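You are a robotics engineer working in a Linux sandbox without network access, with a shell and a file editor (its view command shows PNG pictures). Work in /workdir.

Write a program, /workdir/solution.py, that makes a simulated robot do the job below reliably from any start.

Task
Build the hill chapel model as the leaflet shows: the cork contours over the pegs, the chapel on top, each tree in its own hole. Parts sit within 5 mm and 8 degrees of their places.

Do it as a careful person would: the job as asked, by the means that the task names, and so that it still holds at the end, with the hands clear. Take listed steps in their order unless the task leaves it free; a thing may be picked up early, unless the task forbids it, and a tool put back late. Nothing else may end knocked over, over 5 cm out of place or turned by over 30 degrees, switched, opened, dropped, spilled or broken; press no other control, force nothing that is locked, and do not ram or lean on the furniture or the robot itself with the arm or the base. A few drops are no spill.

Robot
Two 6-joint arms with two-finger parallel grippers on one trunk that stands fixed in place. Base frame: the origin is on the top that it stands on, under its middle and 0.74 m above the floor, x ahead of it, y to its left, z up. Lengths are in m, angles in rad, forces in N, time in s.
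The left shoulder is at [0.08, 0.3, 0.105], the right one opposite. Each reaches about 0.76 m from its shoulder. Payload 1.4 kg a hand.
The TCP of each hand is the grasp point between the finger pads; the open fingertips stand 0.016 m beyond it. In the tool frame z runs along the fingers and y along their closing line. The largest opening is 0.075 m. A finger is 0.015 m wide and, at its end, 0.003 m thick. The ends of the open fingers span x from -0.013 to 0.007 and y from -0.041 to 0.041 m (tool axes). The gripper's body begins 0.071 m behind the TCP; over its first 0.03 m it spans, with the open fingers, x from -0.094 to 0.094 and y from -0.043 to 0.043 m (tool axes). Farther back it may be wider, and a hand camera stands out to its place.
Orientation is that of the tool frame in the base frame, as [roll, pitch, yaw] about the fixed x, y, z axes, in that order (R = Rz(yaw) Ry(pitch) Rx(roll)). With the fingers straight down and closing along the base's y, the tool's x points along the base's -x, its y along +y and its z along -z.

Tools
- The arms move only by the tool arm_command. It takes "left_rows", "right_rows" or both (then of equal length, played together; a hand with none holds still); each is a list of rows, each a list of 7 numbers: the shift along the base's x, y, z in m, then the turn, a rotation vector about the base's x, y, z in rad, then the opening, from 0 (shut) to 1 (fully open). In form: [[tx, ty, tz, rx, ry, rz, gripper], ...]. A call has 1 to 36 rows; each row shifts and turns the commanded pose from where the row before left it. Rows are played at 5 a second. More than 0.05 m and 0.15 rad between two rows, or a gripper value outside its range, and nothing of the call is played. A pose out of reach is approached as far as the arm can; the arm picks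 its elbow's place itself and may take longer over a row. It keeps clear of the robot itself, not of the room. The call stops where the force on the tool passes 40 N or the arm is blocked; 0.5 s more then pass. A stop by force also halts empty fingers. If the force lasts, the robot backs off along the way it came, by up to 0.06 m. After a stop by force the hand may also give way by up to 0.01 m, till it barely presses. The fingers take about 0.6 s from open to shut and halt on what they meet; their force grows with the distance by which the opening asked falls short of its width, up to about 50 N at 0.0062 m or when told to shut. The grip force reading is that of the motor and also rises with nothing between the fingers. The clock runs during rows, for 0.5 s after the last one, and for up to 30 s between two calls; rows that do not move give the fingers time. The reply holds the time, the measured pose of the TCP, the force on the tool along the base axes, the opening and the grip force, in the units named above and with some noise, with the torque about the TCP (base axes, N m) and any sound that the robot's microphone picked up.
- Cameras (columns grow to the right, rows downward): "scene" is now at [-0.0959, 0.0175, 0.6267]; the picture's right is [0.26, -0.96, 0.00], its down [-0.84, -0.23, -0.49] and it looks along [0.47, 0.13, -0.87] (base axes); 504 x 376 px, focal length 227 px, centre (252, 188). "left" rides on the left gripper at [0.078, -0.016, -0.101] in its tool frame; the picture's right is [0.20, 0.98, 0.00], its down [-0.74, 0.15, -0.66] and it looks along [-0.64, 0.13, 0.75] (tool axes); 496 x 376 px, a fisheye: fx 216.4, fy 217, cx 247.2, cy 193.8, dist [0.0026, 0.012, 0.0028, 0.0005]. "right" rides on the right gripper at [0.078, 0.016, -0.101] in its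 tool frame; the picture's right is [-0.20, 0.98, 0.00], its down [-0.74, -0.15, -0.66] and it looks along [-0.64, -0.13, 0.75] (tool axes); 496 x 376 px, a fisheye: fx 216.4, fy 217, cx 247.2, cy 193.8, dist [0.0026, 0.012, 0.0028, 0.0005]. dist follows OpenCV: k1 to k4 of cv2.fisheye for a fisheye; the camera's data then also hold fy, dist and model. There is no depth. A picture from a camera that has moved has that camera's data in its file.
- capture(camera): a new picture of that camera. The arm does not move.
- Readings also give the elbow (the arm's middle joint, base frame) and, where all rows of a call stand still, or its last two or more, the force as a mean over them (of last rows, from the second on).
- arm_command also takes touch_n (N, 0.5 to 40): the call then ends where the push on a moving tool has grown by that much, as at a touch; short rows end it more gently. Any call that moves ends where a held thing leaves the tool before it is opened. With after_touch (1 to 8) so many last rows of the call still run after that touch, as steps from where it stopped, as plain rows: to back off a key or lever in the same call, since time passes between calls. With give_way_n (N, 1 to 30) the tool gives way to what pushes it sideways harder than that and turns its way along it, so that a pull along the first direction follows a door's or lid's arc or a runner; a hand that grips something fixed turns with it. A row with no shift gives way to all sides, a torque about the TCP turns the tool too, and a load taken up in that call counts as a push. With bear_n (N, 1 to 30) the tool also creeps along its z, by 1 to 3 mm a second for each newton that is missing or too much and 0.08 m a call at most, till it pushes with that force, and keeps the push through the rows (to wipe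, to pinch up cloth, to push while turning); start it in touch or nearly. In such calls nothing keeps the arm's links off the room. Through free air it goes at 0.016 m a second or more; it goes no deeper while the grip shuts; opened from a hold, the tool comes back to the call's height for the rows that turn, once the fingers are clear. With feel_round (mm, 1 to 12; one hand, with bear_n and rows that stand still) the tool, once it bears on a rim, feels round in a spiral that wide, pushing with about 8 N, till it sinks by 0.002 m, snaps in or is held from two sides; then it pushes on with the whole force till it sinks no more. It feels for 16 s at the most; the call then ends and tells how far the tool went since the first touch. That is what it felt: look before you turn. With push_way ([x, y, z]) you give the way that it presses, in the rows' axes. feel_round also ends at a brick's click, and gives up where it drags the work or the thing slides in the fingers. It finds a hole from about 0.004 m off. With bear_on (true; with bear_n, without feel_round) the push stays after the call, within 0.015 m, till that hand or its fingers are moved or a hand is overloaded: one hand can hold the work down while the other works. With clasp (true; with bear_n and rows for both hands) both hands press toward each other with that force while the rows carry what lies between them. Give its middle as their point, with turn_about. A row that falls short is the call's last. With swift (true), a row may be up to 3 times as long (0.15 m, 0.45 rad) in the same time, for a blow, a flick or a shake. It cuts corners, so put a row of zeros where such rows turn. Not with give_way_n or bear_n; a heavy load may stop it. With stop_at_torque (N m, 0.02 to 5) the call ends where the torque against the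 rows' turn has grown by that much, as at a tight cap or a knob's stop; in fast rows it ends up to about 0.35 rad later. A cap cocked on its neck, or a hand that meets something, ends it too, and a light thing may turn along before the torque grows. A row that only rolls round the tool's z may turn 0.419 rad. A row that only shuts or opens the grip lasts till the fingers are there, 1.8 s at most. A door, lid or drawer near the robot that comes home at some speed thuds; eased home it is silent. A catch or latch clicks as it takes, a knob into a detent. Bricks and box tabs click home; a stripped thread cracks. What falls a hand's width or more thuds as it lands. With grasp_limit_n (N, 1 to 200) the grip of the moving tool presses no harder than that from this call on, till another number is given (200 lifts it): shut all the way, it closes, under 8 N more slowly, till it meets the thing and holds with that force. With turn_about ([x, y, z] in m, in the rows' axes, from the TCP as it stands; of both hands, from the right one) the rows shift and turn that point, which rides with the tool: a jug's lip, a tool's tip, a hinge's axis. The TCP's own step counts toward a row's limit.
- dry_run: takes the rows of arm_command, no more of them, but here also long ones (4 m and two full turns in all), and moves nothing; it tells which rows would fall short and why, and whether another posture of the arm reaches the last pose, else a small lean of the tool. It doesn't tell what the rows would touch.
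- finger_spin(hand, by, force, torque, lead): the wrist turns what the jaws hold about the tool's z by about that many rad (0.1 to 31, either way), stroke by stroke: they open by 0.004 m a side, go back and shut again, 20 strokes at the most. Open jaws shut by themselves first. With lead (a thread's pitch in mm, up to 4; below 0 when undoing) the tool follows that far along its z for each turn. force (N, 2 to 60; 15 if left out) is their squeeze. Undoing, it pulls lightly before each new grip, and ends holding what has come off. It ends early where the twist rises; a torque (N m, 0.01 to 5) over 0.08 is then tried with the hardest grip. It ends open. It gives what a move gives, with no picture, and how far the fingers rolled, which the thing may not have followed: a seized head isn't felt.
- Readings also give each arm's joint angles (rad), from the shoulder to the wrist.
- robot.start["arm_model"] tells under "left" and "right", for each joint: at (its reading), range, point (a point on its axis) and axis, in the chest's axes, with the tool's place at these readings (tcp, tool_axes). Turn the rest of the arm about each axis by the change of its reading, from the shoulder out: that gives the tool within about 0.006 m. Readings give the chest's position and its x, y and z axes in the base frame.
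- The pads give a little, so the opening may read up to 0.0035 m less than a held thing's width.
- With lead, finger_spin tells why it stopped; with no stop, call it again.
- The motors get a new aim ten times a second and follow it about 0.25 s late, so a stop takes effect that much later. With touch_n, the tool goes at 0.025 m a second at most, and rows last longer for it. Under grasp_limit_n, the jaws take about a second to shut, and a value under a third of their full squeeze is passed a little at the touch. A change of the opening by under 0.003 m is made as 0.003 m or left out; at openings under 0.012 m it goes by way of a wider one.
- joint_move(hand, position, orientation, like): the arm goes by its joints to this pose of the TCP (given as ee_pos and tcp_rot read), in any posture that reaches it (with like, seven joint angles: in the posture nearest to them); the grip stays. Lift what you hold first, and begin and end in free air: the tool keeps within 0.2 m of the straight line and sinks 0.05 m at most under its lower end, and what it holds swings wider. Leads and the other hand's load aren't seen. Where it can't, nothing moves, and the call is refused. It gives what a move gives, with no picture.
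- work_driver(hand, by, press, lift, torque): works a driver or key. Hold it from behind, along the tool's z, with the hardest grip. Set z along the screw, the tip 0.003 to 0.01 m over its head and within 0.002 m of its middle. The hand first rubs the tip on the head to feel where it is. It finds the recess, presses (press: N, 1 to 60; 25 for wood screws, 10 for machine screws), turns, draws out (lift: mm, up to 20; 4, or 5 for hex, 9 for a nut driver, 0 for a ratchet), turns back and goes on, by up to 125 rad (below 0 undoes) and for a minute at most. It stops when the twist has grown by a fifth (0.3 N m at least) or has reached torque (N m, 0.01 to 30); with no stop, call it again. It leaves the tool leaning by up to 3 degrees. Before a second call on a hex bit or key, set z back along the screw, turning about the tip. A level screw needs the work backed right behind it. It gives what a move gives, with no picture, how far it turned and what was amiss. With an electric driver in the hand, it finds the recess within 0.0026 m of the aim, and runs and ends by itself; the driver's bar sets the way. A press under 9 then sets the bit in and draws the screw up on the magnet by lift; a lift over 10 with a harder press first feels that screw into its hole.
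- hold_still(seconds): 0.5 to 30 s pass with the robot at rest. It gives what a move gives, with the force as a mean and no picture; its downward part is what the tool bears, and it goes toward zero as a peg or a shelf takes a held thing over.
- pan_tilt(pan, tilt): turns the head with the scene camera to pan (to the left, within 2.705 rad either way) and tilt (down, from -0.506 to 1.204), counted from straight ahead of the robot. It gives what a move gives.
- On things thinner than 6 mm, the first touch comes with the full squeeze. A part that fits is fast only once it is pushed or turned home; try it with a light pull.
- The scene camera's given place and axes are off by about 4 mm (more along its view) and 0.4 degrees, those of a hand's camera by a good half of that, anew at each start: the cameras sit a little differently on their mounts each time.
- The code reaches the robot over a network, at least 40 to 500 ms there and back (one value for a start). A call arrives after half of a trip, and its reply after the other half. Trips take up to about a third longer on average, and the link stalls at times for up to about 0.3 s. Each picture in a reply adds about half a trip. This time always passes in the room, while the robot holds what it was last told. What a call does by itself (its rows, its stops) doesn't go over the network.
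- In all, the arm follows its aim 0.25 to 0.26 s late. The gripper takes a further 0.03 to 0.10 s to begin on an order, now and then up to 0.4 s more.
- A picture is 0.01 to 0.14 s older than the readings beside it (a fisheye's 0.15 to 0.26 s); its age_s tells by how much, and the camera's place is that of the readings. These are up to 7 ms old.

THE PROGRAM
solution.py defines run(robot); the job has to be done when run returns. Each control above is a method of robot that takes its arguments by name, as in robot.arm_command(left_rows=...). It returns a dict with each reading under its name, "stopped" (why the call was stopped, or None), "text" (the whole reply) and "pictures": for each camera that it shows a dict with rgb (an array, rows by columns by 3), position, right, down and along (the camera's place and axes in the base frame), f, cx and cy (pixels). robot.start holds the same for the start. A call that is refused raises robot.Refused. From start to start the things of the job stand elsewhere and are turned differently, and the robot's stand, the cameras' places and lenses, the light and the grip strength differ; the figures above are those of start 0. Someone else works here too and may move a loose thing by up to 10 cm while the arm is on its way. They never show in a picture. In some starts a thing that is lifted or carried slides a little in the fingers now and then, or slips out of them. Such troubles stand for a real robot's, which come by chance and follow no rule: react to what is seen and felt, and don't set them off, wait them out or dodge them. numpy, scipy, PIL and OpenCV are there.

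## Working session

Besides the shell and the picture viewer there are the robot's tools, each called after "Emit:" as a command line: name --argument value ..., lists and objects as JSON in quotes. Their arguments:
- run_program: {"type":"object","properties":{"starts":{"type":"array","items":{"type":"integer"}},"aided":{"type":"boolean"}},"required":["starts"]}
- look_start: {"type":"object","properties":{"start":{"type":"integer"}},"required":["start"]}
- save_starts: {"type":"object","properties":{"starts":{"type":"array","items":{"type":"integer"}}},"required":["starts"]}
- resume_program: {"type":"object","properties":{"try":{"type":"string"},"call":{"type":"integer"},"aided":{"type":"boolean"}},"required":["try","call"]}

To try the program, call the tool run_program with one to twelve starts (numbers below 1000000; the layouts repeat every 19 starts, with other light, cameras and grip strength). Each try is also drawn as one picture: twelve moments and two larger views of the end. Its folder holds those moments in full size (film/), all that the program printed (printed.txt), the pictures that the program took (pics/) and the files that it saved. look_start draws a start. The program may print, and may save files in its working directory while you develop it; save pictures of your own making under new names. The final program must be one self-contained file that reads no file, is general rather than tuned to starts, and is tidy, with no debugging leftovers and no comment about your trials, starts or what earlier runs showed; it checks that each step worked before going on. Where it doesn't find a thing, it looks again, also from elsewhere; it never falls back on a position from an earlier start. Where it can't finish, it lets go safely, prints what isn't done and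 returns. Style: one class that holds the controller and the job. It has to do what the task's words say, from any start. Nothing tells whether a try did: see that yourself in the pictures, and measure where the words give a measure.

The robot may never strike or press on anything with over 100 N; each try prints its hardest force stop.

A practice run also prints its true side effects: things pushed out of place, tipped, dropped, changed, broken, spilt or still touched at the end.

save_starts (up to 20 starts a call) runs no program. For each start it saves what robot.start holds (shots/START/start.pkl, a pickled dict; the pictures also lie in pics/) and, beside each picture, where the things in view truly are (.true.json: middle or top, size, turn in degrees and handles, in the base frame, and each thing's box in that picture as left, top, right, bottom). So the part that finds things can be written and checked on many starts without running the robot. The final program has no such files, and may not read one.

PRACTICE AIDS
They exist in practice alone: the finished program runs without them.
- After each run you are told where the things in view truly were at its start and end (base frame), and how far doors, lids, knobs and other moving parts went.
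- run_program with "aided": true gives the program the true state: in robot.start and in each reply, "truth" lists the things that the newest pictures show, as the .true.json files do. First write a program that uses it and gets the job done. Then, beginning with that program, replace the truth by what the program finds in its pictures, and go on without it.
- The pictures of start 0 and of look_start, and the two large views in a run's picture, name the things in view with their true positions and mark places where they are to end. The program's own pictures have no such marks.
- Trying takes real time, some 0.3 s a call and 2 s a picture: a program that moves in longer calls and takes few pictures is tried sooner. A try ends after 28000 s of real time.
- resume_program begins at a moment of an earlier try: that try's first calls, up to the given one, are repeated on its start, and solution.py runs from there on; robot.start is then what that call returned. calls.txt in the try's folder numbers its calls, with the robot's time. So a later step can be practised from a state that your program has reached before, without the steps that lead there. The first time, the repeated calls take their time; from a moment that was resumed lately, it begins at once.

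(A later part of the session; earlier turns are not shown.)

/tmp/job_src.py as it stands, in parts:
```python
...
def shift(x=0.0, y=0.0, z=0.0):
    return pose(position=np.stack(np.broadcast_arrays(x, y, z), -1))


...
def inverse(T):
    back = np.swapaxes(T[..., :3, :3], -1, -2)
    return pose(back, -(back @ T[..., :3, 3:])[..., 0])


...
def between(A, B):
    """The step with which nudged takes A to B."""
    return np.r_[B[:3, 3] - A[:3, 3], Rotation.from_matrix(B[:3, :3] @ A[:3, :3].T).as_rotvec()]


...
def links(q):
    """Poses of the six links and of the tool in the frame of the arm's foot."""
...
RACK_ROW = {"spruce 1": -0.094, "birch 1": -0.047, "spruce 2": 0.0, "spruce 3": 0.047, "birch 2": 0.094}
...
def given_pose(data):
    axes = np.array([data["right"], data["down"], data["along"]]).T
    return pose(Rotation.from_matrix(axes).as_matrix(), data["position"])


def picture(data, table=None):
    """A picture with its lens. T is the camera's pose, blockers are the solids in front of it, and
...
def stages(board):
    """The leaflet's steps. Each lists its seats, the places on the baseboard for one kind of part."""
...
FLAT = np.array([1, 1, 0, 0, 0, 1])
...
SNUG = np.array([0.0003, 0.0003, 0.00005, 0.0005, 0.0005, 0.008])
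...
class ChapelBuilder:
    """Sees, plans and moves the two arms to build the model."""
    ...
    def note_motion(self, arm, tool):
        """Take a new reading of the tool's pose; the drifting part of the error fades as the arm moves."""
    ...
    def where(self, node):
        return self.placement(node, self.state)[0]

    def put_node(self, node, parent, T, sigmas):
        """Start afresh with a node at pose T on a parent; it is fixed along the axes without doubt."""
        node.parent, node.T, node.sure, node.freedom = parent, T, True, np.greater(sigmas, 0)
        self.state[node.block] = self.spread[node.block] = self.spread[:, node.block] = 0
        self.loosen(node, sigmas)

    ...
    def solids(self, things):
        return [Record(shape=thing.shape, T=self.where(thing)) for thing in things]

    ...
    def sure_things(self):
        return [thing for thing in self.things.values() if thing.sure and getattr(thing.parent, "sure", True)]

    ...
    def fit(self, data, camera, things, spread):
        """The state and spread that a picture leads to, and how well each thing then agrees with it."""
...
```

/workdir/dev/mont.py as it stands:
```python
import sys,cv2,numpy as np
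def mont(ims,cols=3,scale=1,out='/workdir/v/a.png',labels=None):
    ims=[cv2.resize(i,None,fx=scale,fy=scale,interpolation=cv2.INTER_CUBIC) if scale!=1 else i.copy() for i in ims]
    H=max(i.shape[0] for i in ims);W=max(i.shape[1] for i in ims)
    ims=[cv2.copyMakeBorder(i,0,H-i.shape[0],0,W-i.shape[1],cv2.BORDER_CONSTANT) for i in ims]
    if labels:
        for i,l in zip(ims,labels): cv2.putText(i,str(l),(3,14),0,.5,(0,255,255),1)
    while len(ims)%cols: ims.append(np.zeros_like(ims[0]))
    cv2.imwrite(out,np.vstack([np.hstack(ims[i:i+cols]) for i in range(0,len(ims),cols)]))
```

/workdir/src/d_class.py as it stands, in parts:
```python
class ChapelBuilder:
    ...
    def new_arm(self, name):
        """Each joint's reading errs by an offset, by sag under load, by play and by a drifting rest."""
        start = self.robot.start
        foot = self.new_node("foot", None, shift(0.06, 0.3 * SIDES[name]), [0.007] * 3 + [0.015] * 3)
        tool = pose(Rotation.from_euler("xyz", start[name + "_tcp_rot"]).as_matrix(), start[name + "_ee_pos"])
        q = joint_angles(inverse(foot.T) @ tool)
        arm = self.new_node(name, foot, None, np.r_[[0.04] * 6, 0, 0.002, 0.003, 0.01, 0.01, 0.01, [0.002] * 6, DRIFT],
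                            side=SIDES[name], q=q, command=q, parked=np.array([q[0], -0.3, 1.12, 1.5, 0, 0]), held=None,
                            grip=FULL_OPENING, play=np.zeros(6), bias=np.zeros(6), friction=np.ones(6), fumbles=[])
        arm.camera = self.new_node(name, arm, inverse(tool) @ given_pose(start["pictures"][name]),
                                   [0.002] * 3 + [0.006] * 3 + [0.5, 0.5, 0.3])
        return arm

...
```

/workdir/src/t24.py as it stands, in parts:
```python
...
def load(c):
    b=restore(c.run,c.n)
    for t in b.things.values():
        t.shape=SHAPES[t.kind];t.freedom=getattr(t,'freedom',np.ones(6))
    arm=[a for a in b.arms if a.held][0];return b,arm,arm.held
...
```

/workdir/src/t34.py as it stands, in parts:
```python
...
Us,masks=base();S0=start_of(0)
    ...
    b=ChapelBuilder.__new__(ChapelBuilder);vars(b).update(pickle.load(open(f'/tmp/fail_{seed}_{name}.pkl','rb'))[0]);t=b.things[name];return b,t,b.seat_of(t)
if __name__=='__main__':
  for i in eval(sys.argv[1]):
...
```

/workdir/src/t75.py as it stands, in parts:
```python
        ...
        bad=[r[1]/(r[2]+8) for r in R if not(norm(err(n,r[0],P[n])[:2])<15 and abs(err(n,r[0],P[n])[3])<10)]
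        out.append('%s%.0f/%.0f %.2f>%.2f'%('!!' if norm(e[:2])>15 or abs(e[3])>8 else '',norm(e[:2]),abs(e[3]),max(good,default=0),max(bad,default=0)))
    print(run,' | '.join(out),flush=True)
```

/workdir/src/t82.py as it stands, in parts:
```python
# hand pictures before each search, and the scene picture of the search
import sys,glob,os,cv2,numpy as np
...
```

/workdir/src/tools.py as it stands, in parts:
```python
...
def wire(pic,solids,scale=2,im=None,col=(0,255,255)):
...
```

Emit:
run_program --starts '[176,177,178,179,181,182,183,184,186,187,210,223]' --aided false

```text
start 176: the program ran to its end; ended at 549 s after 234 calls; force stops 0; side effects: none; picture: runs/031_start176/film.png
truly, at the start (base frame, m): hill model baseboard middle [0.405, 0.243, 0.046], turned 43.0 degrees; largest cork contour middle [0.581, 0.496, 0.005], turned 38.0 degrees; large cork contour middle [0.133, 0.119, 0.005], turned 43.0 degrees; medium cork contour middle [0.25, 0.005, 0.005], turned 51.0 degrees; small cork contour middle [0.714, 0.374, 0.005], turned 71.0 degrees; smallest cork contour middle [0.336, -0.096, 0.005], turned 58.0 degrees; model chapel nave middle [0.441, -0.015, 0.022], turned 54.0 degrees; model chapel tower middle [0.646, 0.201, 0.033], turned 38.0 degrees; model chapel spire middle [0.542, 0.145, 0.025], turned 81.0 degrees; model spruce middle [0.418, 0.086, 0.036], turned 45.0 degrees; model spruce middle [0.484, 0.152, 0.036], turned 45.0 degrees; model spruce middle [0.518, 0.185, 0.036], turned 45.0 degrees; model birch middle [0.451, 0.119, 0.029], turned 45.0 degrees; hill chapel leaflet middle [0.353, 0.589, 0.133], turned 43.0 degrees
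truly, at the end (base frame, m): hill model baseboard middle [0.405, 0.243, 0.046], turned 43.0 degrees; largest cork contour middle [0.41, 0.243, 0.035], turned 43.0 degrees; large cork contour middle [0.398, 0.242, 0.045], turned 43.0 degrees; medium cork contour middle [0.389, 0.24, 0.055], turned 43.0 degrees; small cork contour middle [0.38, 0.239, 0.065], turned 43.0 degrees; smallest cork contour middle [0.336, -0.096, 0.005], turned 58.0 degrees; model chapel nave middle [0.441, -0.015, 0.022], turned 54.0 degrees; model chapel tower middle [0.646, 0.201, 0.033], turned 38.0 degrees; model chapel spire middle [0.542, 0.145, 0.025], turned 81.0 degrees; model spruce middle [0.418, 0.086, 0.036], turned 45.0 degrees; model spruce middle [0.484, 0.152, 0.036], turned 45.0 degrees; model spruce middle [0.518, 0.185, 0.036], turned 45.0 degrees; model birch middle [0.451, 0.119, 0.029], turned 45.0 degrees; model birch middle [0.551, 0.219, 0.029], turned 45.0 degrees; hill chapel leaflet middle [0.353, 0.589, 0.133], turned 43.0 degrees
Not done: smallest at (0.000, 0.000), nave at (0.025, 0.000), tower at (-0.022, 0.000), spire at (-0.022, 0.000), spruce at (0.139, -0.025), birch at (0.049, -0.086), spruce at (0.112, 0.013), spruce at (0.088, -0.050), birch at (-0.018, -0.061)

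start 177: the program ran to its end; ended at 575 s after 345 calls; force stops 0; side effects: none; picture: runs/031_start177/film.png
truly, at the start (base frame, m): hill model baseboard middle [0.373, 0.251, 0.046], turned 48.0 degrees; largest cork contour middle [0.606, 0.522, 0.005], turned 69.0 degrees; large cork contour middle [0.134, 0.128, 0.005], turned 34.0 degrees; medium cork contour middle [0.252, -0.009, 0.005], turned 49.0 degrees; small cork contour middle [0.704, 0.318, 0.005], turned 57.0 degrees; smallest cork contour middle [0.32, -0.131, 0.005], turned 43.0 degrees; model chapel nave middle [0.509, 0.05, 0.022], turned 28.0 degrees; model chapel tower middle [0.545, 0.118, 0.033], turned 26.0 degrees; model chapel spire middle [0.615, 0.229, 0.025], turned 39.0 degrees; model spruce middle [0.418, 0.086, 0.036], turned 45.0 degrees; model spruce middle [0.484, 0.152, 0.036], turned 45.0 degrees; model spruce middle [0.518, 0.185, 0.036], turned 45.0 degrees; model birch middle [0.451, 0.119, 0.029], turned 45.0 degrees; model birch middle [0.551, 0.219, 0.029], turned 45.0 degrees; hill chapel leaflet middle [0.234, 0.587, 0.133], turned 31.0 degrees
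truly, at the end (base frame, m): hill model baseboard middle [0.373, 0.251, 0.046], turned 48.0 degrees; largest cork contour middle [0.378, 0.252, 0.035], turned 48.0 degrees; large cork contour middle [0.367, 0.25, 0.045], turned 49.0 degrees; medium cork contour middle [0.356, 0.247, 0.055], turned 49.0 degrees; small cork contour middle [0.348, 0.245, 0.065], turned 49.0 degrees; smallest cork contour middle [0.343, 0.243, 0.075], turned 49.0 degrees; model chapel nave middle [0.352, 0.254, 0.102], turned 49.0 degrees; model chapel tower middle [0.32, 0.218, 0.113], turned 48.0 degrees; model chapel spire middle [0.319, 0.218, 0.163], turned 48.0 degrees; model spruce middle [0.43, 0.268, 0.072], turned 64.0 degrees; model spruce middle [0.399, 0.328, 0.072], turned 154.0 degrees; model spruce middle [0.445, 0.322, 0.062], turned 63.0 degrees; model birch middle [0.369, 0.18, 0.065], turned 34.0 degrees; model birch middle [0.431, 0.214, 0.055], turned 64.0 degrees; hill chapel leaflet middle [0.234, 0.587, 0.133], turned 31.0 degrees
The model is built.

start 178: the program ran to its end; ended at 587 s after 343 calls; force stops 0; side effects: none; picture: runs/031_start178/film.png
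truly, at the start (base frame, m): hill model baseboard middle [0.405, 0.256, 0.046], turned 43.0 degrees; largest cork contour middle [0.601, 0.522, 0.005], turned 34.0 degrees; large cork contour middle [0.182, 0.104, 0.005], turned 50.0 degrees; medium cork contour middle [0.262, -0.022, 0.005], turned 41.0 degrees; small cork contour middle [0.674, 0.309, 0.005], turned 73.0 degrees; smallest cork contour middle [0.377, -0.07, 0.005], turned 39.0 degrees; model chapel nave middle [0.472, 0.03, 0.022], turned 27.0 degrees; model chapel tower middle [0.562, 0.135, 0.033], turned 61.0 degrees; model chapel spire middle [0.619, 0.15, 0.025], turned 26.0 degrees; model spruce middle [0.418, 0.086, 0.036], turned 45.0 degrees; model spruce middle [0.484, 0.152, 0.036], turned 45.0 degrees; model spruce middle [0.518, 0.185, 0.036], turned 45.0 degrees; model birch middle [0.451, 0.119, 0.029], turned 45.0 degrees; model birch middle [0.551, 0.219, 0.029], turned 45.0 degrees; hill chapel leaflet middle [0.344, 0.65, 0.133], turned 26.0 degrees
truly, at the end (base frame, m): hill model baseboard middle [0.405, 0.256, 0.046], turned 43.0 degrees; largest cork contour middle [0.411, 0.256, 0.035], turned 43.0 degrees; large cork contour middle [0.399, 0.255, 0.045], turned 43.0 degrees; medium cork contour middle [0.388, 0.253, 0.055], turned 43.0 degrees; small cork contour middle [0.38, 0.253, 0.065], turned 43.0 degrees; smallest cork contour middle [0.374, 0.252, 0.075], turned 43.0 degrees; model chapel nave middle [0.384, 0.261, 0.102], turned 44.0 degrees; model chapel tower middle [0.349, 0.228, 0.113], turned 43.0 degrees; model chapel spire middle [0.349, 0.228, 0.163], turned 42.0 degrees; model spruce middle [0.484, 0.32, 0.062], turned 75.0 degrees; model spruce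 middle [0.464, 0.267, 0.072], turned 13.0 degrees; model spruce middle [0.439, 0.329, 0.072], turned 118.0 degrees; model birch middle [0.394, 0.186, 0.065], turned 43.0 degrees; model birch middle [0.459, 0.214, 0.055], turned 58.0 degrees
The model is built.

start 179: the program ran to its end; ended at 722 s after 334 calls; force stops 0; side effects: none; picture: runs/031_start179/film.png
truly, at the start (base frame, m): hill model baseboard middle [0.395, 0.254, 0.046], turned 38.0 degrees; largest cork contour middle [0.576, 0.465, 0.005], turned 45.0 degrees; large cork contour middle [0.159, 0.128, 0.005], turned 52.0 degrees; medium cork contour middle [0.253, 0.006, 0.005], turned 48.0 degrees; small cork contour middle [0.681, 0.306, 0.005], turned 52.0 degrees; smallest cork contour middle [0.334, -0.082, 0.005], turned 39.0 degrees; model chapel nave middle [0.431, -0.015, 0.022], turned 82.0 degrees; model chapel tower middle [0.466, 0.056, 0.033], turned 71.0 degrees; model chapel spire middle [0.582, 0.12, 0.025], turned 69.0 degrees; model spruce middle [0.418, 0.086, 0.036], turned 45.0 degrees; model spruce middle [0.484, 0.152, 0.036], turned 45.0 degrees; model birch middle [0.451, 0.119, 0.029], turned 45.0 degrees; hill chapel leaflet middle [0.395, 0.643, 0.133], turned 31.0 degrees
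truly, at the end (base frame, m): hill model baseboard middle [0.395, 0.254, 0.046], turned 38.0 degrees; largest cork contour middle [0.4, 0.254, 0.035], turned 39.0 degrees; large cork contour middle [0.388, 0.253, 0.045], turned 38.0 degrees; medium cork contour middle [0.377, 0.252, 0.055], turned 38.0 degrees; small cork contour middle [0.369, 0.252, 0.065], turned 38.0 degrees; smallest cork contour middle [0.364, 0.252, 0.075], turned 38.0 degrees; model chapel nave middle [0.374, 0.26, 0.102], turned 38.0 degrees; model chapel tower middle [0.336, 0.231, 0.113], turned 38.0 degrees; model chapel spire middle [0.336, 0.231, 0.163], turned 38.0 degrees; model spruce middle [0.479, 0.313, 0.062], turned 117.0 degrees; model spruce middle [0.435, 0.322, 0.072], turned 114.0 degrees; model spruce middle [0.455, 0.26, 0.072], turned 23.0 degrees; model birch middle [0.378, 0.185, 0.065], turned 23.0 degrees; model birch middle [0.445, 0.208, 0.055], turned 53.0 degrees
The model is built.

start 181: the program ran to its end; ended at 579 s after 345 calls; force stops 0; side effects: none; picture: runs/031_start181/film.png
truly, at the start (base frame, m): hill model baseboard middle [0.367, 0.253, 0.046], turned 51.0 degrees; largest cork contour middle [0.556, 0.443, 0.005], turned 45.0 degrees; large cork contour middle [0.156, 0.095, 0.005], turned 34.0 degrees; medium cork contour middle [0.283, 0.008, 0.005], turned 44.0 degrees; small cork contour middle [0.688, 0.299, 0.005], turned 64.0 degrees; smallest cork contour middle [0.346, -0.077, 0.005], turned 46.0 degrees; model chapel nave middle [0.438, -0.012, 0.022], turned 43.0 degrees; model chapel tower middle [0.508, 0.075, 0.033], turned 39.0 degrees; model chapel spire middle [0.564, 0.101, 0.025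], turned 37.0 degrees; model spruce middle [0.418, 0.086, 0.036], turned 45.0 degrees; model spruce middle [0.484, 0.152, 0.036], turned 45.0 degrees; model spruce middle [0.518, 0.185, 0.036], turned 45.0 degrees; model birch middle [0.451, 0.119, 0.029], turned 45.0 degrees; model birch middle [0.551, 0.219, 0.029], turned 45.0 degrees; hill chapel leaflet middle [0.368, 0.624, 0.133], turned 38.0 degrees
truly, at the end (base frame, m): hill model baseboard middle [0.367, 0.253, 0.046], turned 51.0 degrees; largest cork contour middle [0.373, 0.255, 0.035], turned 51.0 degrees; large cork contour middle [0.361, 0.252, 0.045], turned 51.0 degrees; medium cork contour middle [0.351, 0.248, 0.055], turned 51.0 degrees; small cork contour middle [0.343, 0.246, 0.065], turned 51.0 degrees; smallest cork contour middle [0.338, 0.245, 0.075], turned 51.0 degrees; model chapel nave middle [0.346, 0.255, 0.102], turned 51.0 degrees; model chapel tower middle [0.315, 0.218, 0.113], turned 51.0 degrees; model chapel spire middle [0.315, 0.218, 0.163], turned 50.0 degrees; model spruce middle [0.424, 0.274, 0.072], turned 81.0 degrees; model spruce middle [0.436, 0.328, 0.062], turned 127.0 degrees; model spruce middle [0.391, 0.331, 0.072], turned 126.0 degrees; model birch middle [0.366, 0.183, 0.065], turned 36.0 degrees; model birch middle [0.427, 0.219, 0.055], turned 66.0 degrees; hill chapel leaflet middle [0.368, 0.624, 0.133], turned 38.0 degrees
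The model is built.

start 182: the program ran to its end; ended at 548 s after 317 calls; force stops 0; side effects: none; picture: runs/031_start182/film.png
truly, at the start (base frame, m): hill model baseboard middle [0.371, 0.241, 0.046], turned 41.0 degrees; largest cork contour middle [0.562, 0.518, 0.005], turned 39.0 degrees; large cork contour middle [0.145, 0.083, 0.005], turned 41.0 degrees; medium cork contour middle [0.228, -0.048, 0.005], turned 51.0 degrees; small cork contour middle [0.667, 0.346, 0.005], turned 66.0 degrees; smallest cork contour middle [0.387, -0.059, 0.005], turned 47.0 degrees; model chapel nave middle [0.475, 0.046, 0.022], turned 68.0 degrees; model chapel tower middle [0.594, 0.256, 0.033], turned 42.0 degrees; model chapel spire middle [0.585, 0.186, 0.025], turned 69.0 degrees; model spruce middle [0.418, 0.086, 0.036], turned 45.0 degrees; model spruce middle [0.484, 0.152, 0.036], turned 45.0 degrees; model spruce middle [0.518, 0.185, 0.036], turned 45.0 degrees; model birch middle [0.451, 0.119, 0.029], turned 45.0 degrees; model birch middle [0.551, 0.219, 0.029], turned 45.0 degrees; hill chapel leaflet middle [0.367, 0.638, 0.133], turned 42.0 degrees
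truly, at the end (base frame, m): hill model baseboard middle [0.371, 0.241, 0.046], turned 41.0 degrees; largest cork contour middle [0.376, 0.242, 0.035], turned 41.0 degrees; large cork contour middle [0.365, 0.241, 0.045], turned 41.0 degrees; medium cork contour middle [0.354, 0.239, 0.055], turned 41.0 degrees; small cork contour middle [0.346, 0.238, 0.065], turned 42.0 degrees; smallest cork contour middle [0.34, 0.238, 0.075], turned 41.0 degrees; model chapel nave middle [0.35, 0.247, 0.102], turned 42.0 degrees; model chapel tower middle [0.314, 0.215, 0.113], turned 41.0 degrees; model chapel spire middle [0.314, 0.215, 0.163], turned 41.0 degrees; model spruce middle [0.451, 0.303, 0.062], turned 118.0 degrees; model spruce middle [0.407, 0.313, 0.072], turned 130.0 degrees; model spruce middle [0.429, 0.249, 0.072], turned -3.0 degrees; model birch middle [0.358, 0.172, 0.065], turned 26.0 degrees; model birch middle [0.423, 0.199, 0.055], turned 71.0 degrees
The model is built.

start 183: the program ran to its end; ended at 504 s after 308 calls; force stops 0; side effects: none; picture: runs/031_start183/film.png
truly, at the start (base frame, m): hill model baseboard middle [0.398, 0.274, 0.046], turned 60.0 degrees; largest cork contour middle [0.573, 0.525, 0.005], turned 44.0 degrees; large cork contour middle [0.144, 0.11, 0.005], turned 27.0 degrees; medium cork contour middle [0.27, 0.003, 0.005], turned 42.0 degrees; small cork contour middle [0.655, 0.353, 0.005], turned 13.0 degrees; smallest cork contour middle [0.31, -0.102, 0.005], turned 47.0 degrees; model chapel nave middle [0.505, 0.038, 0.022], turned 49.0 degrees; model chapel tower middle [0.542, 0.104, 0.033], turned 38.0 degrees; model chapel spire middle [0.613, 0.191, 0.025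], turned 55.0 degrees; model spruce middle [0.418, 0.086, 0.036], turned 45.0 degrees; model spruce middle [0.484, 0.152, 0.036], turned 45.0 degrees; model spruce middle [0.518, 0.185, 0.036], turned 45.0 degrees; model birch middle [0.451, 0.119, 0.029], turned 45.0 degrees; model birch middle [0.551, 0.219, 0.029], turned 45.0 degrees; hill chapel leaflet middle [0.299, 0.622, 0.133], turned 23.0 degrees
truly, at the end (base frame, m): hill model baseboard middle [0.398, 0.274, 0.046], turned 60.0 degrees; largest cork contour middle [0.403, 0.276, 0.035], turned 60.0 degrees; large cork contour middle [0.392, 0.271, 0.045], turned 60.0 degrees; medium cork contour middle [0.382, 0.266, 0.055], turned 60.0 degrees; small cork contour middle [0.375, 0.263, 0.065], turned 60.0 degrees; smallest cork contour middle [0.37, 0.26, 0.075], turned 60.0 degrees; model chapel nave middle [0.376, 0.272, 0.102], turned 60.0 degrees; model chapel tower middle [0.352, 0.231, 0.113], turned 59.0 degrees; model chapel spire middle [0.352, 0.231, 0.163], turned 59.0 degrees; model spruce middle [0.409, 0.354, 0.072], turned -1.0 degrees; model spruce middle [0.454, 0.358, 0.062], turned 74.0 degrees; model spruce middle [0.451, 0.302, 0.072], turned 30.0 degrees; model birch middle [0.407, 0.204, 0.065], turned 45.0 degrees; model birch middle [0.462, 0.249, 0.055], turned 75.0 degrees; hill chapel leaflet middle [0.299, 0.622, 0.133], turned 23.0 degrees
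The model is built.

start 184: the program ran to its end; ended at 546 s after 320 calls; force stops 0; side effects: none; picture: runs/031_start184/film.png
truly, at the start (base frame, m): hill model baseboard middle [0.371, 0.242, 0.046], turned 50.0 degrees; largest cork contour middle [0.536, 0.472, 0.005], turned 46.0 degrees; large cork contour middle [0.166, 0.084, 0.005], turned 41.0 degrees; medium cork contour middle [0.248, -0.041, 0.005], turned 44.0 degrees; small cork contour middle [0.721, 0.315, 0.005], turned 36.0 degrees; smallest cork contour middle [0.37, -0.077, 0.005], turned 50.0 degrees; model chapel nave middle [0.478, 0.033, 0.022], turned 24.0 degrees; model chapel tower middle [0.548, 0.125, 0.033], turned 29.0 degrees; model chapel spire middle [0.603, 0.17, 0.025], turned 34.0 degrees; model spruce middle [0.418, 0.086, 0.036], turned 45.0 degrees; model spruce middle [0.484, 0.152, 0.036], turned 45.0 degrees; model spruce middle [0.518, 0.185, 0.036], turned 45.0 degrees; model birch middle [0.451, 0.119, 0.029], turned 45.0 degrees; model birch middle [0.551, 0.219, 0.029], turned 45.0 degrees; hill chapel leaflet middle [0.309, 0.63, 0.133], turned 22.0 degrees
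truly, at the end (base frame, m): hill model baseboard middle [0.371, 0.242, 0.046], turned 50.0 degrees; largest cork contour middle [0.377, 0.243, 0.035], turned 50.0 degrees; large cork contour middle [0.365, 0.24, 0.045], turned 50.0 degrees; medium cork contour middle [0.355, 0.237, 0.055], turned 50.0 degrees; small cork contour middle [0.347, 0.235, 0.065], turned 51.0 degrees; smallest cork contour middle [0.341, 0.233, 0.075], turned 50.0 degrees; model chapel nave middle [0.349, 0.244, 0.102], turned 50.0 degrees; model chapel tower middle [0.319, 0.207, 0.113], turned 50.0 degrees; model chapel spire middle [0.318, 0.207, 0.163], turned 50.0 degrees; model spruce middle [0.428, 0.26, 0.072], turned 80.0 degrees; model spruce middle [0.395, 0.319, 0.072], turned 5.0 degrees; model spruce middle [0.441, 0.314, 0.062], turned 96.0 degrees; model birch middle [0.368, 0.171, 0.065], turned 35.0 degrees; model birch middle [0.43, 0.206, 0.055], turned 66.0 degrees; hill chapel leaflet middle [0.309, 0.63, 0.133], turned 22.0 degrees
The model is built.

start 186: the program ran to its end; ended at 711 s after 344 calls; force stops 0; side effects: none; picture: runs/031_start186/film.png
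truly, at the start (base frame, m): hill model baseboard middle [0.376, 0.252, 0.046], turned 46.0 degrees; largest cork contour middle [0.589, 0.509, 0.005], turned 39.0 degrees; large cork contour middle [0.132, 0.111, 0.005], turned 64.0 degrees; medium cork contour middle [0.267, -0.006, 0.005], turned 46.0 degrees; small cork contour middle [0.688, 0.3, 0.005], turned 75.0 degrees; smallest cork contour middle [0.371, -0.045, 0.005], turned 50.0 degrees; model chapel nave middle [0.476, 0.037, 0.022], turned 26.0 degrees; model chapel tower middle [0.586, 0.114, 0.033], turned 42.0 degrees; model chapel spire middle [0.615, 0.154, 0.025], turned 49.0 degrees; model spruce middle [0.418, 0.086, 0.036], turned 45.0 degrees; model spruce middle [0.484, 0.152, 0.036], turned 45.0 degrees; model spruce middle [0.518, 0.185, 0.036], turned 45.0 degrees; model birch middle [0.451, 0.119, 0.029], turned 45.0 degrees; model birch middle [0.551, 0.219, 0.029], turned 45.0 degrees; hill chapel leaflet middle [0.378, 0.625, 0.133], turned 36.0 degrees
truly, at the end (base frame, m): hill model baseboard middle [0.376, 0.252, 0.046], turned 46.0 degrees; largest cork contour middle [0.381, 0.253, 0.035], turned 46.0 degrees; large cork contour middle [0.37, 0.251, 0.045], turned 46.0 degrees; medium cork contour middle [0.36, 0.249, 0.055], turned 46.0 degrees; small cork contour middle [0.351, 0.247, 0.065], turned 46.0 degrees; smallest cork contour middle [0.346, 0.247, 0.075], turned 47.0 degrees; model chapel nave middle [0.355, 0.256, 0.102], turned 46.0 degrees; model chapel tower middle [0.321, 0.222, 0.113], turned 46.0 degrees; model chapel spire middle [0.321, 0.222, 0.163], turned 46.0 degrees; model spruce middle [0.434, 0.266, 0.072], turned 76.0 degrees; model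 spruce middle [0.451, 0.321, 0.062], turned 122.0 degrees; model spruce middle [0.406, 0.327, 0.072], turned 121.0 degrees; model birch middle [0.368, 0.181, 0.065], turned 31.0 degrees; model birch middle [0.432, 0.214, 0.055], turned 62.0 degrees; hill chapel leaflet middle [0.378, 0.625, 0.133], turned 36.0 degrees
The model is built.

start 187: the program ran to its end; ended at 547 s after 320 calls; force stops 0; side effects: none; picture: runs/031_start187/film.png
truly, at the start (base frame, m): hill model baseboard middle [0.393, 0.239, 0.046], turned 43.0 degrees; largest cork contour middle [0.562, 0.44, 0.005], turned 40.0 degrees; large cork contour middle [0.117, 0.133, 0.005], turned 38.0 degrees; medium cork contour middle [0.244, 0.03, 0.005], turned 58.0 degrees; small cork contour middle [0.657, 0.254, 0.005], turned 51.0 degrees; smallest cork contour middle [0.312, -0.117, 0.005], turned 41.0 degrees; model chapel nave middle [0.459, 0.009, 0.022], turned 68.0 degrees; model chapel tower middle [0.523, 0.101, 0.033], turned 25.0 degrees; model chapel spire middle [0.601, 0.151, 0.025], turned 66.0 degrees; model spruce middle [0.418, 0.086, 0.036], turned 45.0 degrees; model spruce middle [0.484, 0.152, 0.036], turned 45.0 degrees; model spruce middle [0.518, 0.185, 0.036], turned 45.0 degrees; model birch middle [0.451, 0.119, 0.029], turned 45.0 degrees; model birch middle [0.551, 0.219, 0.029], turned 45.0 degrees; hill chapel leaflet middle [0.39, 0.637, 0.133], turned 29.0 degrees
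truly, at the end (base frame, m): hill model baseboard middle [0.393, 0.239, 0.046], turned 43.0 degrees; largest cork contour middle [0.399, 0.24, 0.035], turned 43.0 degrees; large cork contour middle [0.387, 0.238, 0.045], turned 42.0 degrees; medium cork contour middle [0.376, 0.237, 0.055], turned 42.0 degrees; small cork contour middle [0.368, 0.235, 0.065], turned 42.0 degrees; smallest cork contour middle [0.362, 0.235, 0.075], turned 43.0 degrees; model chapel nave middle [0.372, 0.244, 0.102], turned 42.0 degrees; model chapel tower middle [0.337, 0.212, 0.113], turned 42.0 degrees; model chapel spire middle [0.337, 0.212, 0.163], turned 42.0 degrees; model spruce middle [0.452, 0.249, 0.072], turned 73.0 degrees; model spruce middle [0.472, 0.303, 0.062], turned 88.0 degrees; model spruce middle [0.428, 0.312, 0.072], turned 118.0 degrees; model birch middle [0.382, 0.168, 0.065], turned 27.0 degrees; model birch middle [0.447, 0.197, 0.055], turned 57.0 degrees; hill chapel leaflet middle [0.39, 0.637, 0.133], turned 29.0 degrees
The model is built.

start 210: the program ran to its end; ended at 763 s after 394 calls; force stops 0; side effects: none; picture: runs/031_start210/film.png
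truly, at the start (base frame, m): hill model baseboard middle [0.474, -0.081, 0.046], turned 3.0 degrees; largest cork contour middle [0.762, -0.079, 0.005], turned -5.0 degrees; large cork contour middle [0.216, -0.03, 0.005], turned -13.0 degrees; medium cork contour middle [0.193, -0.202, 0.005], turned 1.0 degrees; small cork contour middle [0.743, -0.236, 0.005], turned 3.0 degrees; smallest cork contour middle [0.233, -0.311, 0.005], turned 2.0 degrees; model chapel nave middle [0.352, -0.302, 0.022], turned 7.0 degrees; model chapel tower middle [0.433, -0.306, 0.033], turned -5.0 degrees; model chapel spire middle [0.611, -0.229, 0.025], turned 1.0 degrees; model spruce middle [0.356, -0.235, 0.036], turned 0.0 degrees; model spruce middle [0.45, -0.235, 0.036], turned 0.0 degrees; model spruce middle [0.497, -0.235, 0.036], turned 0.0 degrees; model birch middle [0.403, -0.235, 0.029], turned 0.0 degrees; model birch middle [0.544, -0.235, 0.029], turned 0.0 degrees; hill chapel leaflet middle [0.557, 0.231, 0.133], turned -20.0 degrees
truly, at the end (base frame, m): hill model baseboard middle [0.474, -0.081, 0.046], turned 3.0 degrees; largest cork contour middle [0.479, -0.084, 0.035], turned 3.0 degrees; large cork contour middle [0.469, -0.078, 0.045], turned 3.0 degrees; medium cork contour middle [0.459, -0.072, 0.055], turned 3.0 degrees; small cork contour middle [0.452, -0.068, 0.065], turned 3.0 degrees; smallest cork contour middle [0.448, -0.065, 0.075], turned 3.0 degrees; model chapel nave middle [0.461, -0.064, 0.102], turned 3.0 degrees; model chapel tower middle [0.413, -0.066, 0.113], turned 3.0 degrees; model chapel spire middle [0.413, -0.066, 0.163], turned 3.0 degrees; model spruce middle [0.547, -0.047, 0.072], turned -11.0 degrees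; model spruce middle [0.527, -0.111, 0.072], turned 94.0 degrees; model spruce middle [0.576, -0.082, 0.062], turned 19.0 degrees; model birch middle [0.489, -0.148, 0.055], turned 33.0 degrees; model birch middle [0.421, -0.128, 0.065], turned 78.0 degrees; hill chapel leaflet middle [0.557, 0.231, 0.133], turned -20.0 degrees
The model is built.

start 223: the program ran to its end; ended at 735 s after 407 calls; force stops 0; side effects: none; picture: runs/031_start223/film.png
truly, at the start (base frame, m): hill model baseboard middle [0.461, -0.104, 0.046], turned 0.0 degrees; largest cork contour middle [0.773, -0.087, 0.005], turned 1.0 degrees; large cork contour middle [0.187, 0.006, 0.005], turned 37.0 degrees; medium cork contour middle [0.194, -0.188, 0.005], turned 0.0 degrees; small cork contour middle [0.72, -0.303, 0.005], turned 8.0 degrees; smallest cork contour middle [0.183, -0.296, 0.005], turned 12.0 degrees; model chapel nave middle [0.368, -0.303, 0.022], turned -7.0 degrees; model chapel tower middle [0.585, -0.303, 0.033], turned 4.0 degrees; model chapel spire middle [0.624, -0.178, 0.025], turned 8.0 degrees; model spruce middle [0.356, -0.235, 0.036], turned 0.0 degrees; model spruce middle [0.45, -0.235, 0.036], turned 0.0 degrees; model spruce middle [0.497, -0.235, 0.036], turned 0.0 degrees; model birch middle [0.403, -0.235, 0.029], turned 0.0 degrees; model birch middle [0.544, -0.235, 0.029], turned 0.0 degrees; hill chapel leaflet middle [0.724, 0.195, 0.133], turned -11.0 degrees
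truly, at the end (base frame, m): hill model baseboard middle [0.461, -0.104, 0.046], turned 0.0 degrees; largest cork contour middle [0.465, -0.107, 0.035], turned 0.0 degrees; large cork contour middle [0.456, -0.1, 0.045], turned 0.0 degrees; medium cork contour middle [0.447, -0.094, 0.055], turned 0.0 degrees; small cork contour middle [0.44, -0.089, 0.065], turned 0.0 degrees; smallest cork contour middle [0.435, -0.086, 0.075], turned 0.0 degrees; model chapel nave middle [0.449, -0.085, 0.102], turned 0.0 degrees; model chapel tower middle [0.401, -0.085, 0.113], turned 0.0 degrees; model chapel spire middle [0.401, -0.085, 0.163], turned -1.0 degrees; model spruce middle [0.511, -0.135, 0.072], turned 15.0 degrees; model spruce middle [0.535, -0.073, 0.072], turned 45.0 degrees; model spruce middle [0.562, -0.111, 0.062], turned 30.0 degrees; model birch middle [0.472, -0.171, 0.055], turned 16.0 degrees; model birch middle [0.405, -0.147, 0.065], turned 75.0 degrees
The model is built.
```

```bash
cd /workdir/runs/031_start176; awk 'NR>125' calls.txt | awk '{printf "%s:%s:%s ", $1,$2,substr($4,1,3)}'; echo; cd /workdir/src; cat > t83.py <<'E'
import sys,glob,os,cv2,numpy as np
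sys.path.insert(0,'/workdir/dev')
from mont import mont
d='/workdir/runs/'+sys.argv[1]
F=sorted(glob.glob(d+'/pics/*.png'),key=lambda f:int(os.path.basename(f).split('_')[0]))
print(' '.join(os.path.basename(f)[:-4] for f in F))
F=eval('F['+sys.argv[2]+']')
mont([cv2.resize(np.uint8(255*(cv2.imread(g)/255.)**.75)[:376,:496],None,fx=.5,fy=.5,interpolation=cv2.INTER_AREA) for g in F],6,1,sys.argv[3],[os.path.basename(g)[:-4] for g in F])
E
python3 t83.py 031_start176 -42: /workdir/v/c54.png
```

```text
126:244.4:arm 127:244.6:cap 128:247.4:arm 129:247.7:cap 130:249.6:arm 131:251.2:arm 132:251.5:cap 133:252.9:arm 134:254.3:arm 135:254.5:cap 136:256.5:arm 137:257.9:arm 138:260.5:arm 139:260.8:cap 140:266.4:arm 141:270.4:arm 142:270.7:cap 143:271.9:cap 144:272.4:cap 145:276.2:cap 146:276.6:cap 147:284.0:arm 148:284.3:cap 149:293.4:arm 150:293.6:cap 151:300.9:arm 152:301.2:cap 153:308.1:arm 154:308.4:cap 155:315.9:arm 156:316.1:cap 157:323.1:arm 158:323.3:cap 159:330.6:arm 160:334.3:arm 161:334.6:cap 162:338.1:cap 163:338.5:cap 164:340.8:cap 165:341.1:cap 166:344.2:cap 167:344.7:cap 168:347.2:cap 169:347.6:cap 170:352.0:cap 171:352.4:cap 172:361.4:arm 173:365.4:arm 174:365.8:cap 175:366.7:cap 176:367.1:cap 177:370.8:cap 178:371.2:cap 179:378.1:arm 180:378.3:cap 181:386.7:arm 182:387.0:cap 183:394.9:arm 184:395.1:cap 185:402.7:arm 186:403.0:cap 187:410.4:arm 188:410.6:cap 189:417.8:arm 190:418.1:cap 191:426.3:arm 192:430.1:arm 193:430.3:cap 194:434.7:cap 195:435.1:cap 196:437.4:cap 197:437.8:cap 198:440.9:cap 199:441.3:cap 200:443.9:cap 201:444.3:cap 202:448.6:cap 203:449.0:cap 204:457.4:arm 205:461.5:arm 206:461.8:cap 207:462.6:cap 208:463.0:cap 209:466.6:cap 210:467.0:cap 211:473.7:arm 212:474.0:cap 213:482.7:arm 214:483.0:cap 215:490.2:arm 216:490.5:cap 217:497.6:arm 218:497.8:cap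 219:505.4:arm 220:505.7:cap 221:512.6:arm 222:513.1:cap 223:520.5:arm 224:524.3:arm 225:524.6:cap 226:528.7:cap 227:529.1:cap 228:531.8:cap 229:532.2:cap 230:535.5:cap 231:535.9:cap 232:539.2:cap 233:539.7:cap 234:548.7:arm 
000_scene 000_left 000_right 004_scene 007_left 009_left 012_left 015_left 017_left 025_scene 026_left 029_left 031_left 042_left 044_left 048_left 055_left 060_left 063_left 065_left 077_left 079_left 083_left 086_left 091_left 094_left 096_left 104_left 107_left 110_left 113_left 118_left 121_left 123_left 130_left 132_left 139_left 140_scene 141_left 143_left 145_left 155_left 157_left 160_left 163_left 168_left 171_right 172_scene 173_right 174_scene 175_right 177_right 180_right 182_right 184_right 187_right 189_right 193_left 194_scene 195_left 196_scene 197_left 198_scene 199_left 200_scene 201_left 202_scene 203_left 206_right 207_scene 208_right 209_scene 210_right 212_right 214_right 217_right 219_right 221_right 224_right 227_left 228_scene 229_left 230_scene 231_left 232_scene 233_left 234_scene 235_left 236_scene 237_left 240_right 241_scene 242_right 243_scene 244_right 246_right 248_right 250_right 253_right 255_right 257_right 261_left 262_scene 263_left 264_scene 265_left 266_scene 267_left 268_scene 269_left
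```

View /workdir/v/c54.png

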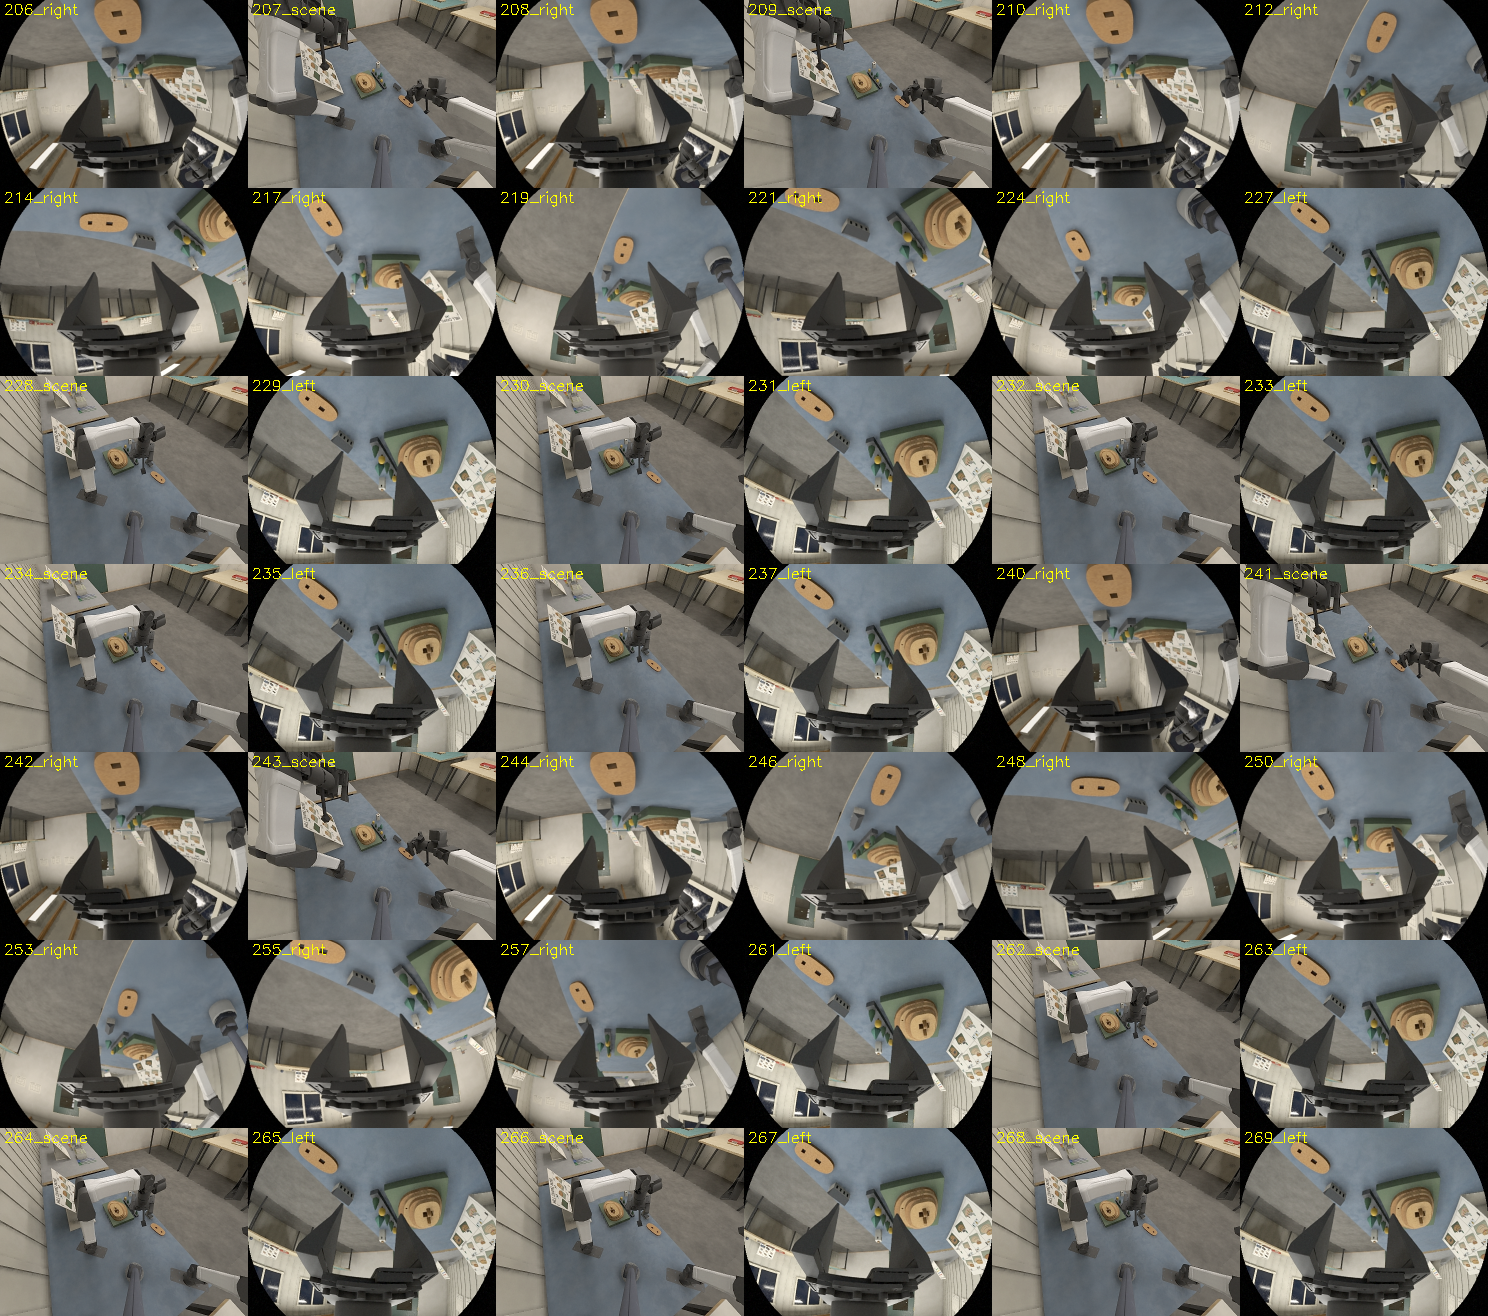

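```bash
cd /workdir/src; export OMP_NUM_THREADS=1; cat /workdir/runs/031_start176/pics/171_right.json; cat > t84.py <<'E'
from t34 import *
D='/workdir/runs/031_start176/pics/'
def data(n):
    j=json.load(open(D+n+'.json'));j['rgb']=cv2.imread(D+n+'.png')[:,:,::-1].copy();return j
def setup():
    S=dict(S0);S['pictures']={c:data('000_'+c) for c in('scene','left','right')}
    b0=ChapelBuilder(Record(start=S0))
    for a in b0.arms:
        T=given_pose(S['pictures'][a.name])@inverse(a.camera.T);S[a.name+'_ee_pos']=T[:3,3];S[a.name+'_tcp_rot']=Rotation.from_matrix(T[:3,:3]).as_euler('xyz')
    b=ChapelBuilder(Record(start=S));b.table,b.bare=masks[False]
    for n,T in Us[176%19].items():
        if ' ' not in n: b.put_node(b.things[n],None,T,FLAT*np.repeat([.002,.01],3))
    for n,x in RACK_ROW.items(): b.put_node(b.things[n],b.rack,shift(x,0,.004),FLAT*.001)
    for st in b.stages[:4]:
        s=st[0];t=b.things[s.kind];b.put_node(t,b.board,s.T,SNUG);s.part=t
    a=b.arms[0];b.note_motion(a,a.parent.T@links(a.parked)[-1])
    return b
if __name__=='__main__':
    ims=[]
    for n in ('171_right','177_right','180_right','182_right'):
        b=setup();a=b.arms[1];d=data(n);b.note_motion(a,given_pose(d)@inverse(a.camera.T));a.opening=.07
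        pic=picture(d);pic.T=b.where(a.camera);ims.append(wire(pic,b.solids(b.sure_things()),1))
        r=b.fit(d,a.camera,b.sure_things(),b.spread);print(n,md(between(pic.T,r.pic.T)),{k:'%.0f/%.0f'%(r.pic.found[k],v) for k,v in r.pic.expected.items() if v>5})
        ims.append(wire(r.pic,b.solids(b.sure_things()),1))
    mont(ims[::2]+ims[1::2],4,.8,'/workdir/v/c55.png')
E
python3 t84.py
```

```text
{"position": [0.2421, -0.2242, 0.0971], "right": [-0.7478, 0.6458, 0.1537], "down": [0.1673, -0.0408, 0.9851], "along": [0.6425, 0.7624, -0.0776], "f": 216.4, "cx": 247.2, "cy": 193.8, "fy": 217.0, "dist": [0.0026, 0.012, 0.0028, 0.0005], "model": "fisheye", "age_s": 0.211}171_right -3.2 -13.4 3.3 2.7 0.6 0.8 {'baseboard': '24/140', 'leaflet': '79/86', 'largest': '4/41', 'large': '0/11', 'small': '1/6', 'smallest': '12/171', 'rack': '13/97', 'spruce 1': '2/25', 'birch 1': '3/15', 'spruce 2': '0/6', 'spruce 3': '1/12', 'birch 2': '1/8', 'tower': '4/35', 'spire': '2/22', 'nave': '20/70'}
177_right -11.4 7.6 1.2 2.9 -4.8 -0.4 {'baseboard': '241/262', 'leaflet': '23/23', 'largest': '49/52', 'large': '40/40', 'medium': '41/42', 'small': '53/56', 'smallest': '110/135', 'rack': '114/136', 'spruce 1': '15/19', 'birch 1': '18/25', 'spruce 2': '11/14', 'spruce 3': '9/14', 'birch 2': '7/10', 'tower': '6/10', 'spire': '24/24', 'nave': '86/96'}
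180_right -21.1 -10.6 5.1 2.2 -1.9 0.7 {'baseboard': '34/263', 'largest': '6/79', 'large': '8/46', 'medium': '4/29', 'small': '0/26', 'smallest': '39/174', 'rack': '38/158', 'spruce 1': '5/28', 'birch 1': '0/21', 'spruce 2': '9/19', 'spruce 3': '5/15', 'birch 2': '1/13', 'tower': '6/43', 'spire': '6/27', 'nave': '36/131'}
182_right -15.7 14.6 -1.4 4.4 -3.0 -0.3 {'baseboard': '258/294', 'leaflet': '88/111', 'largest': '60/64', 'large': '33/34', 'medium': '27/27', 'small': '47/47', 'smallest': '147/153', 'rack': '88/96', 'spruce 1': '25/25', 'birch 1': '13/17', 'spruce 2': '11/12', 'spruce 3': '10/10', 'birch 2': '7/7', 'tower': '30/43', 'spire': '22/26', 'nave': '93/99'}
```

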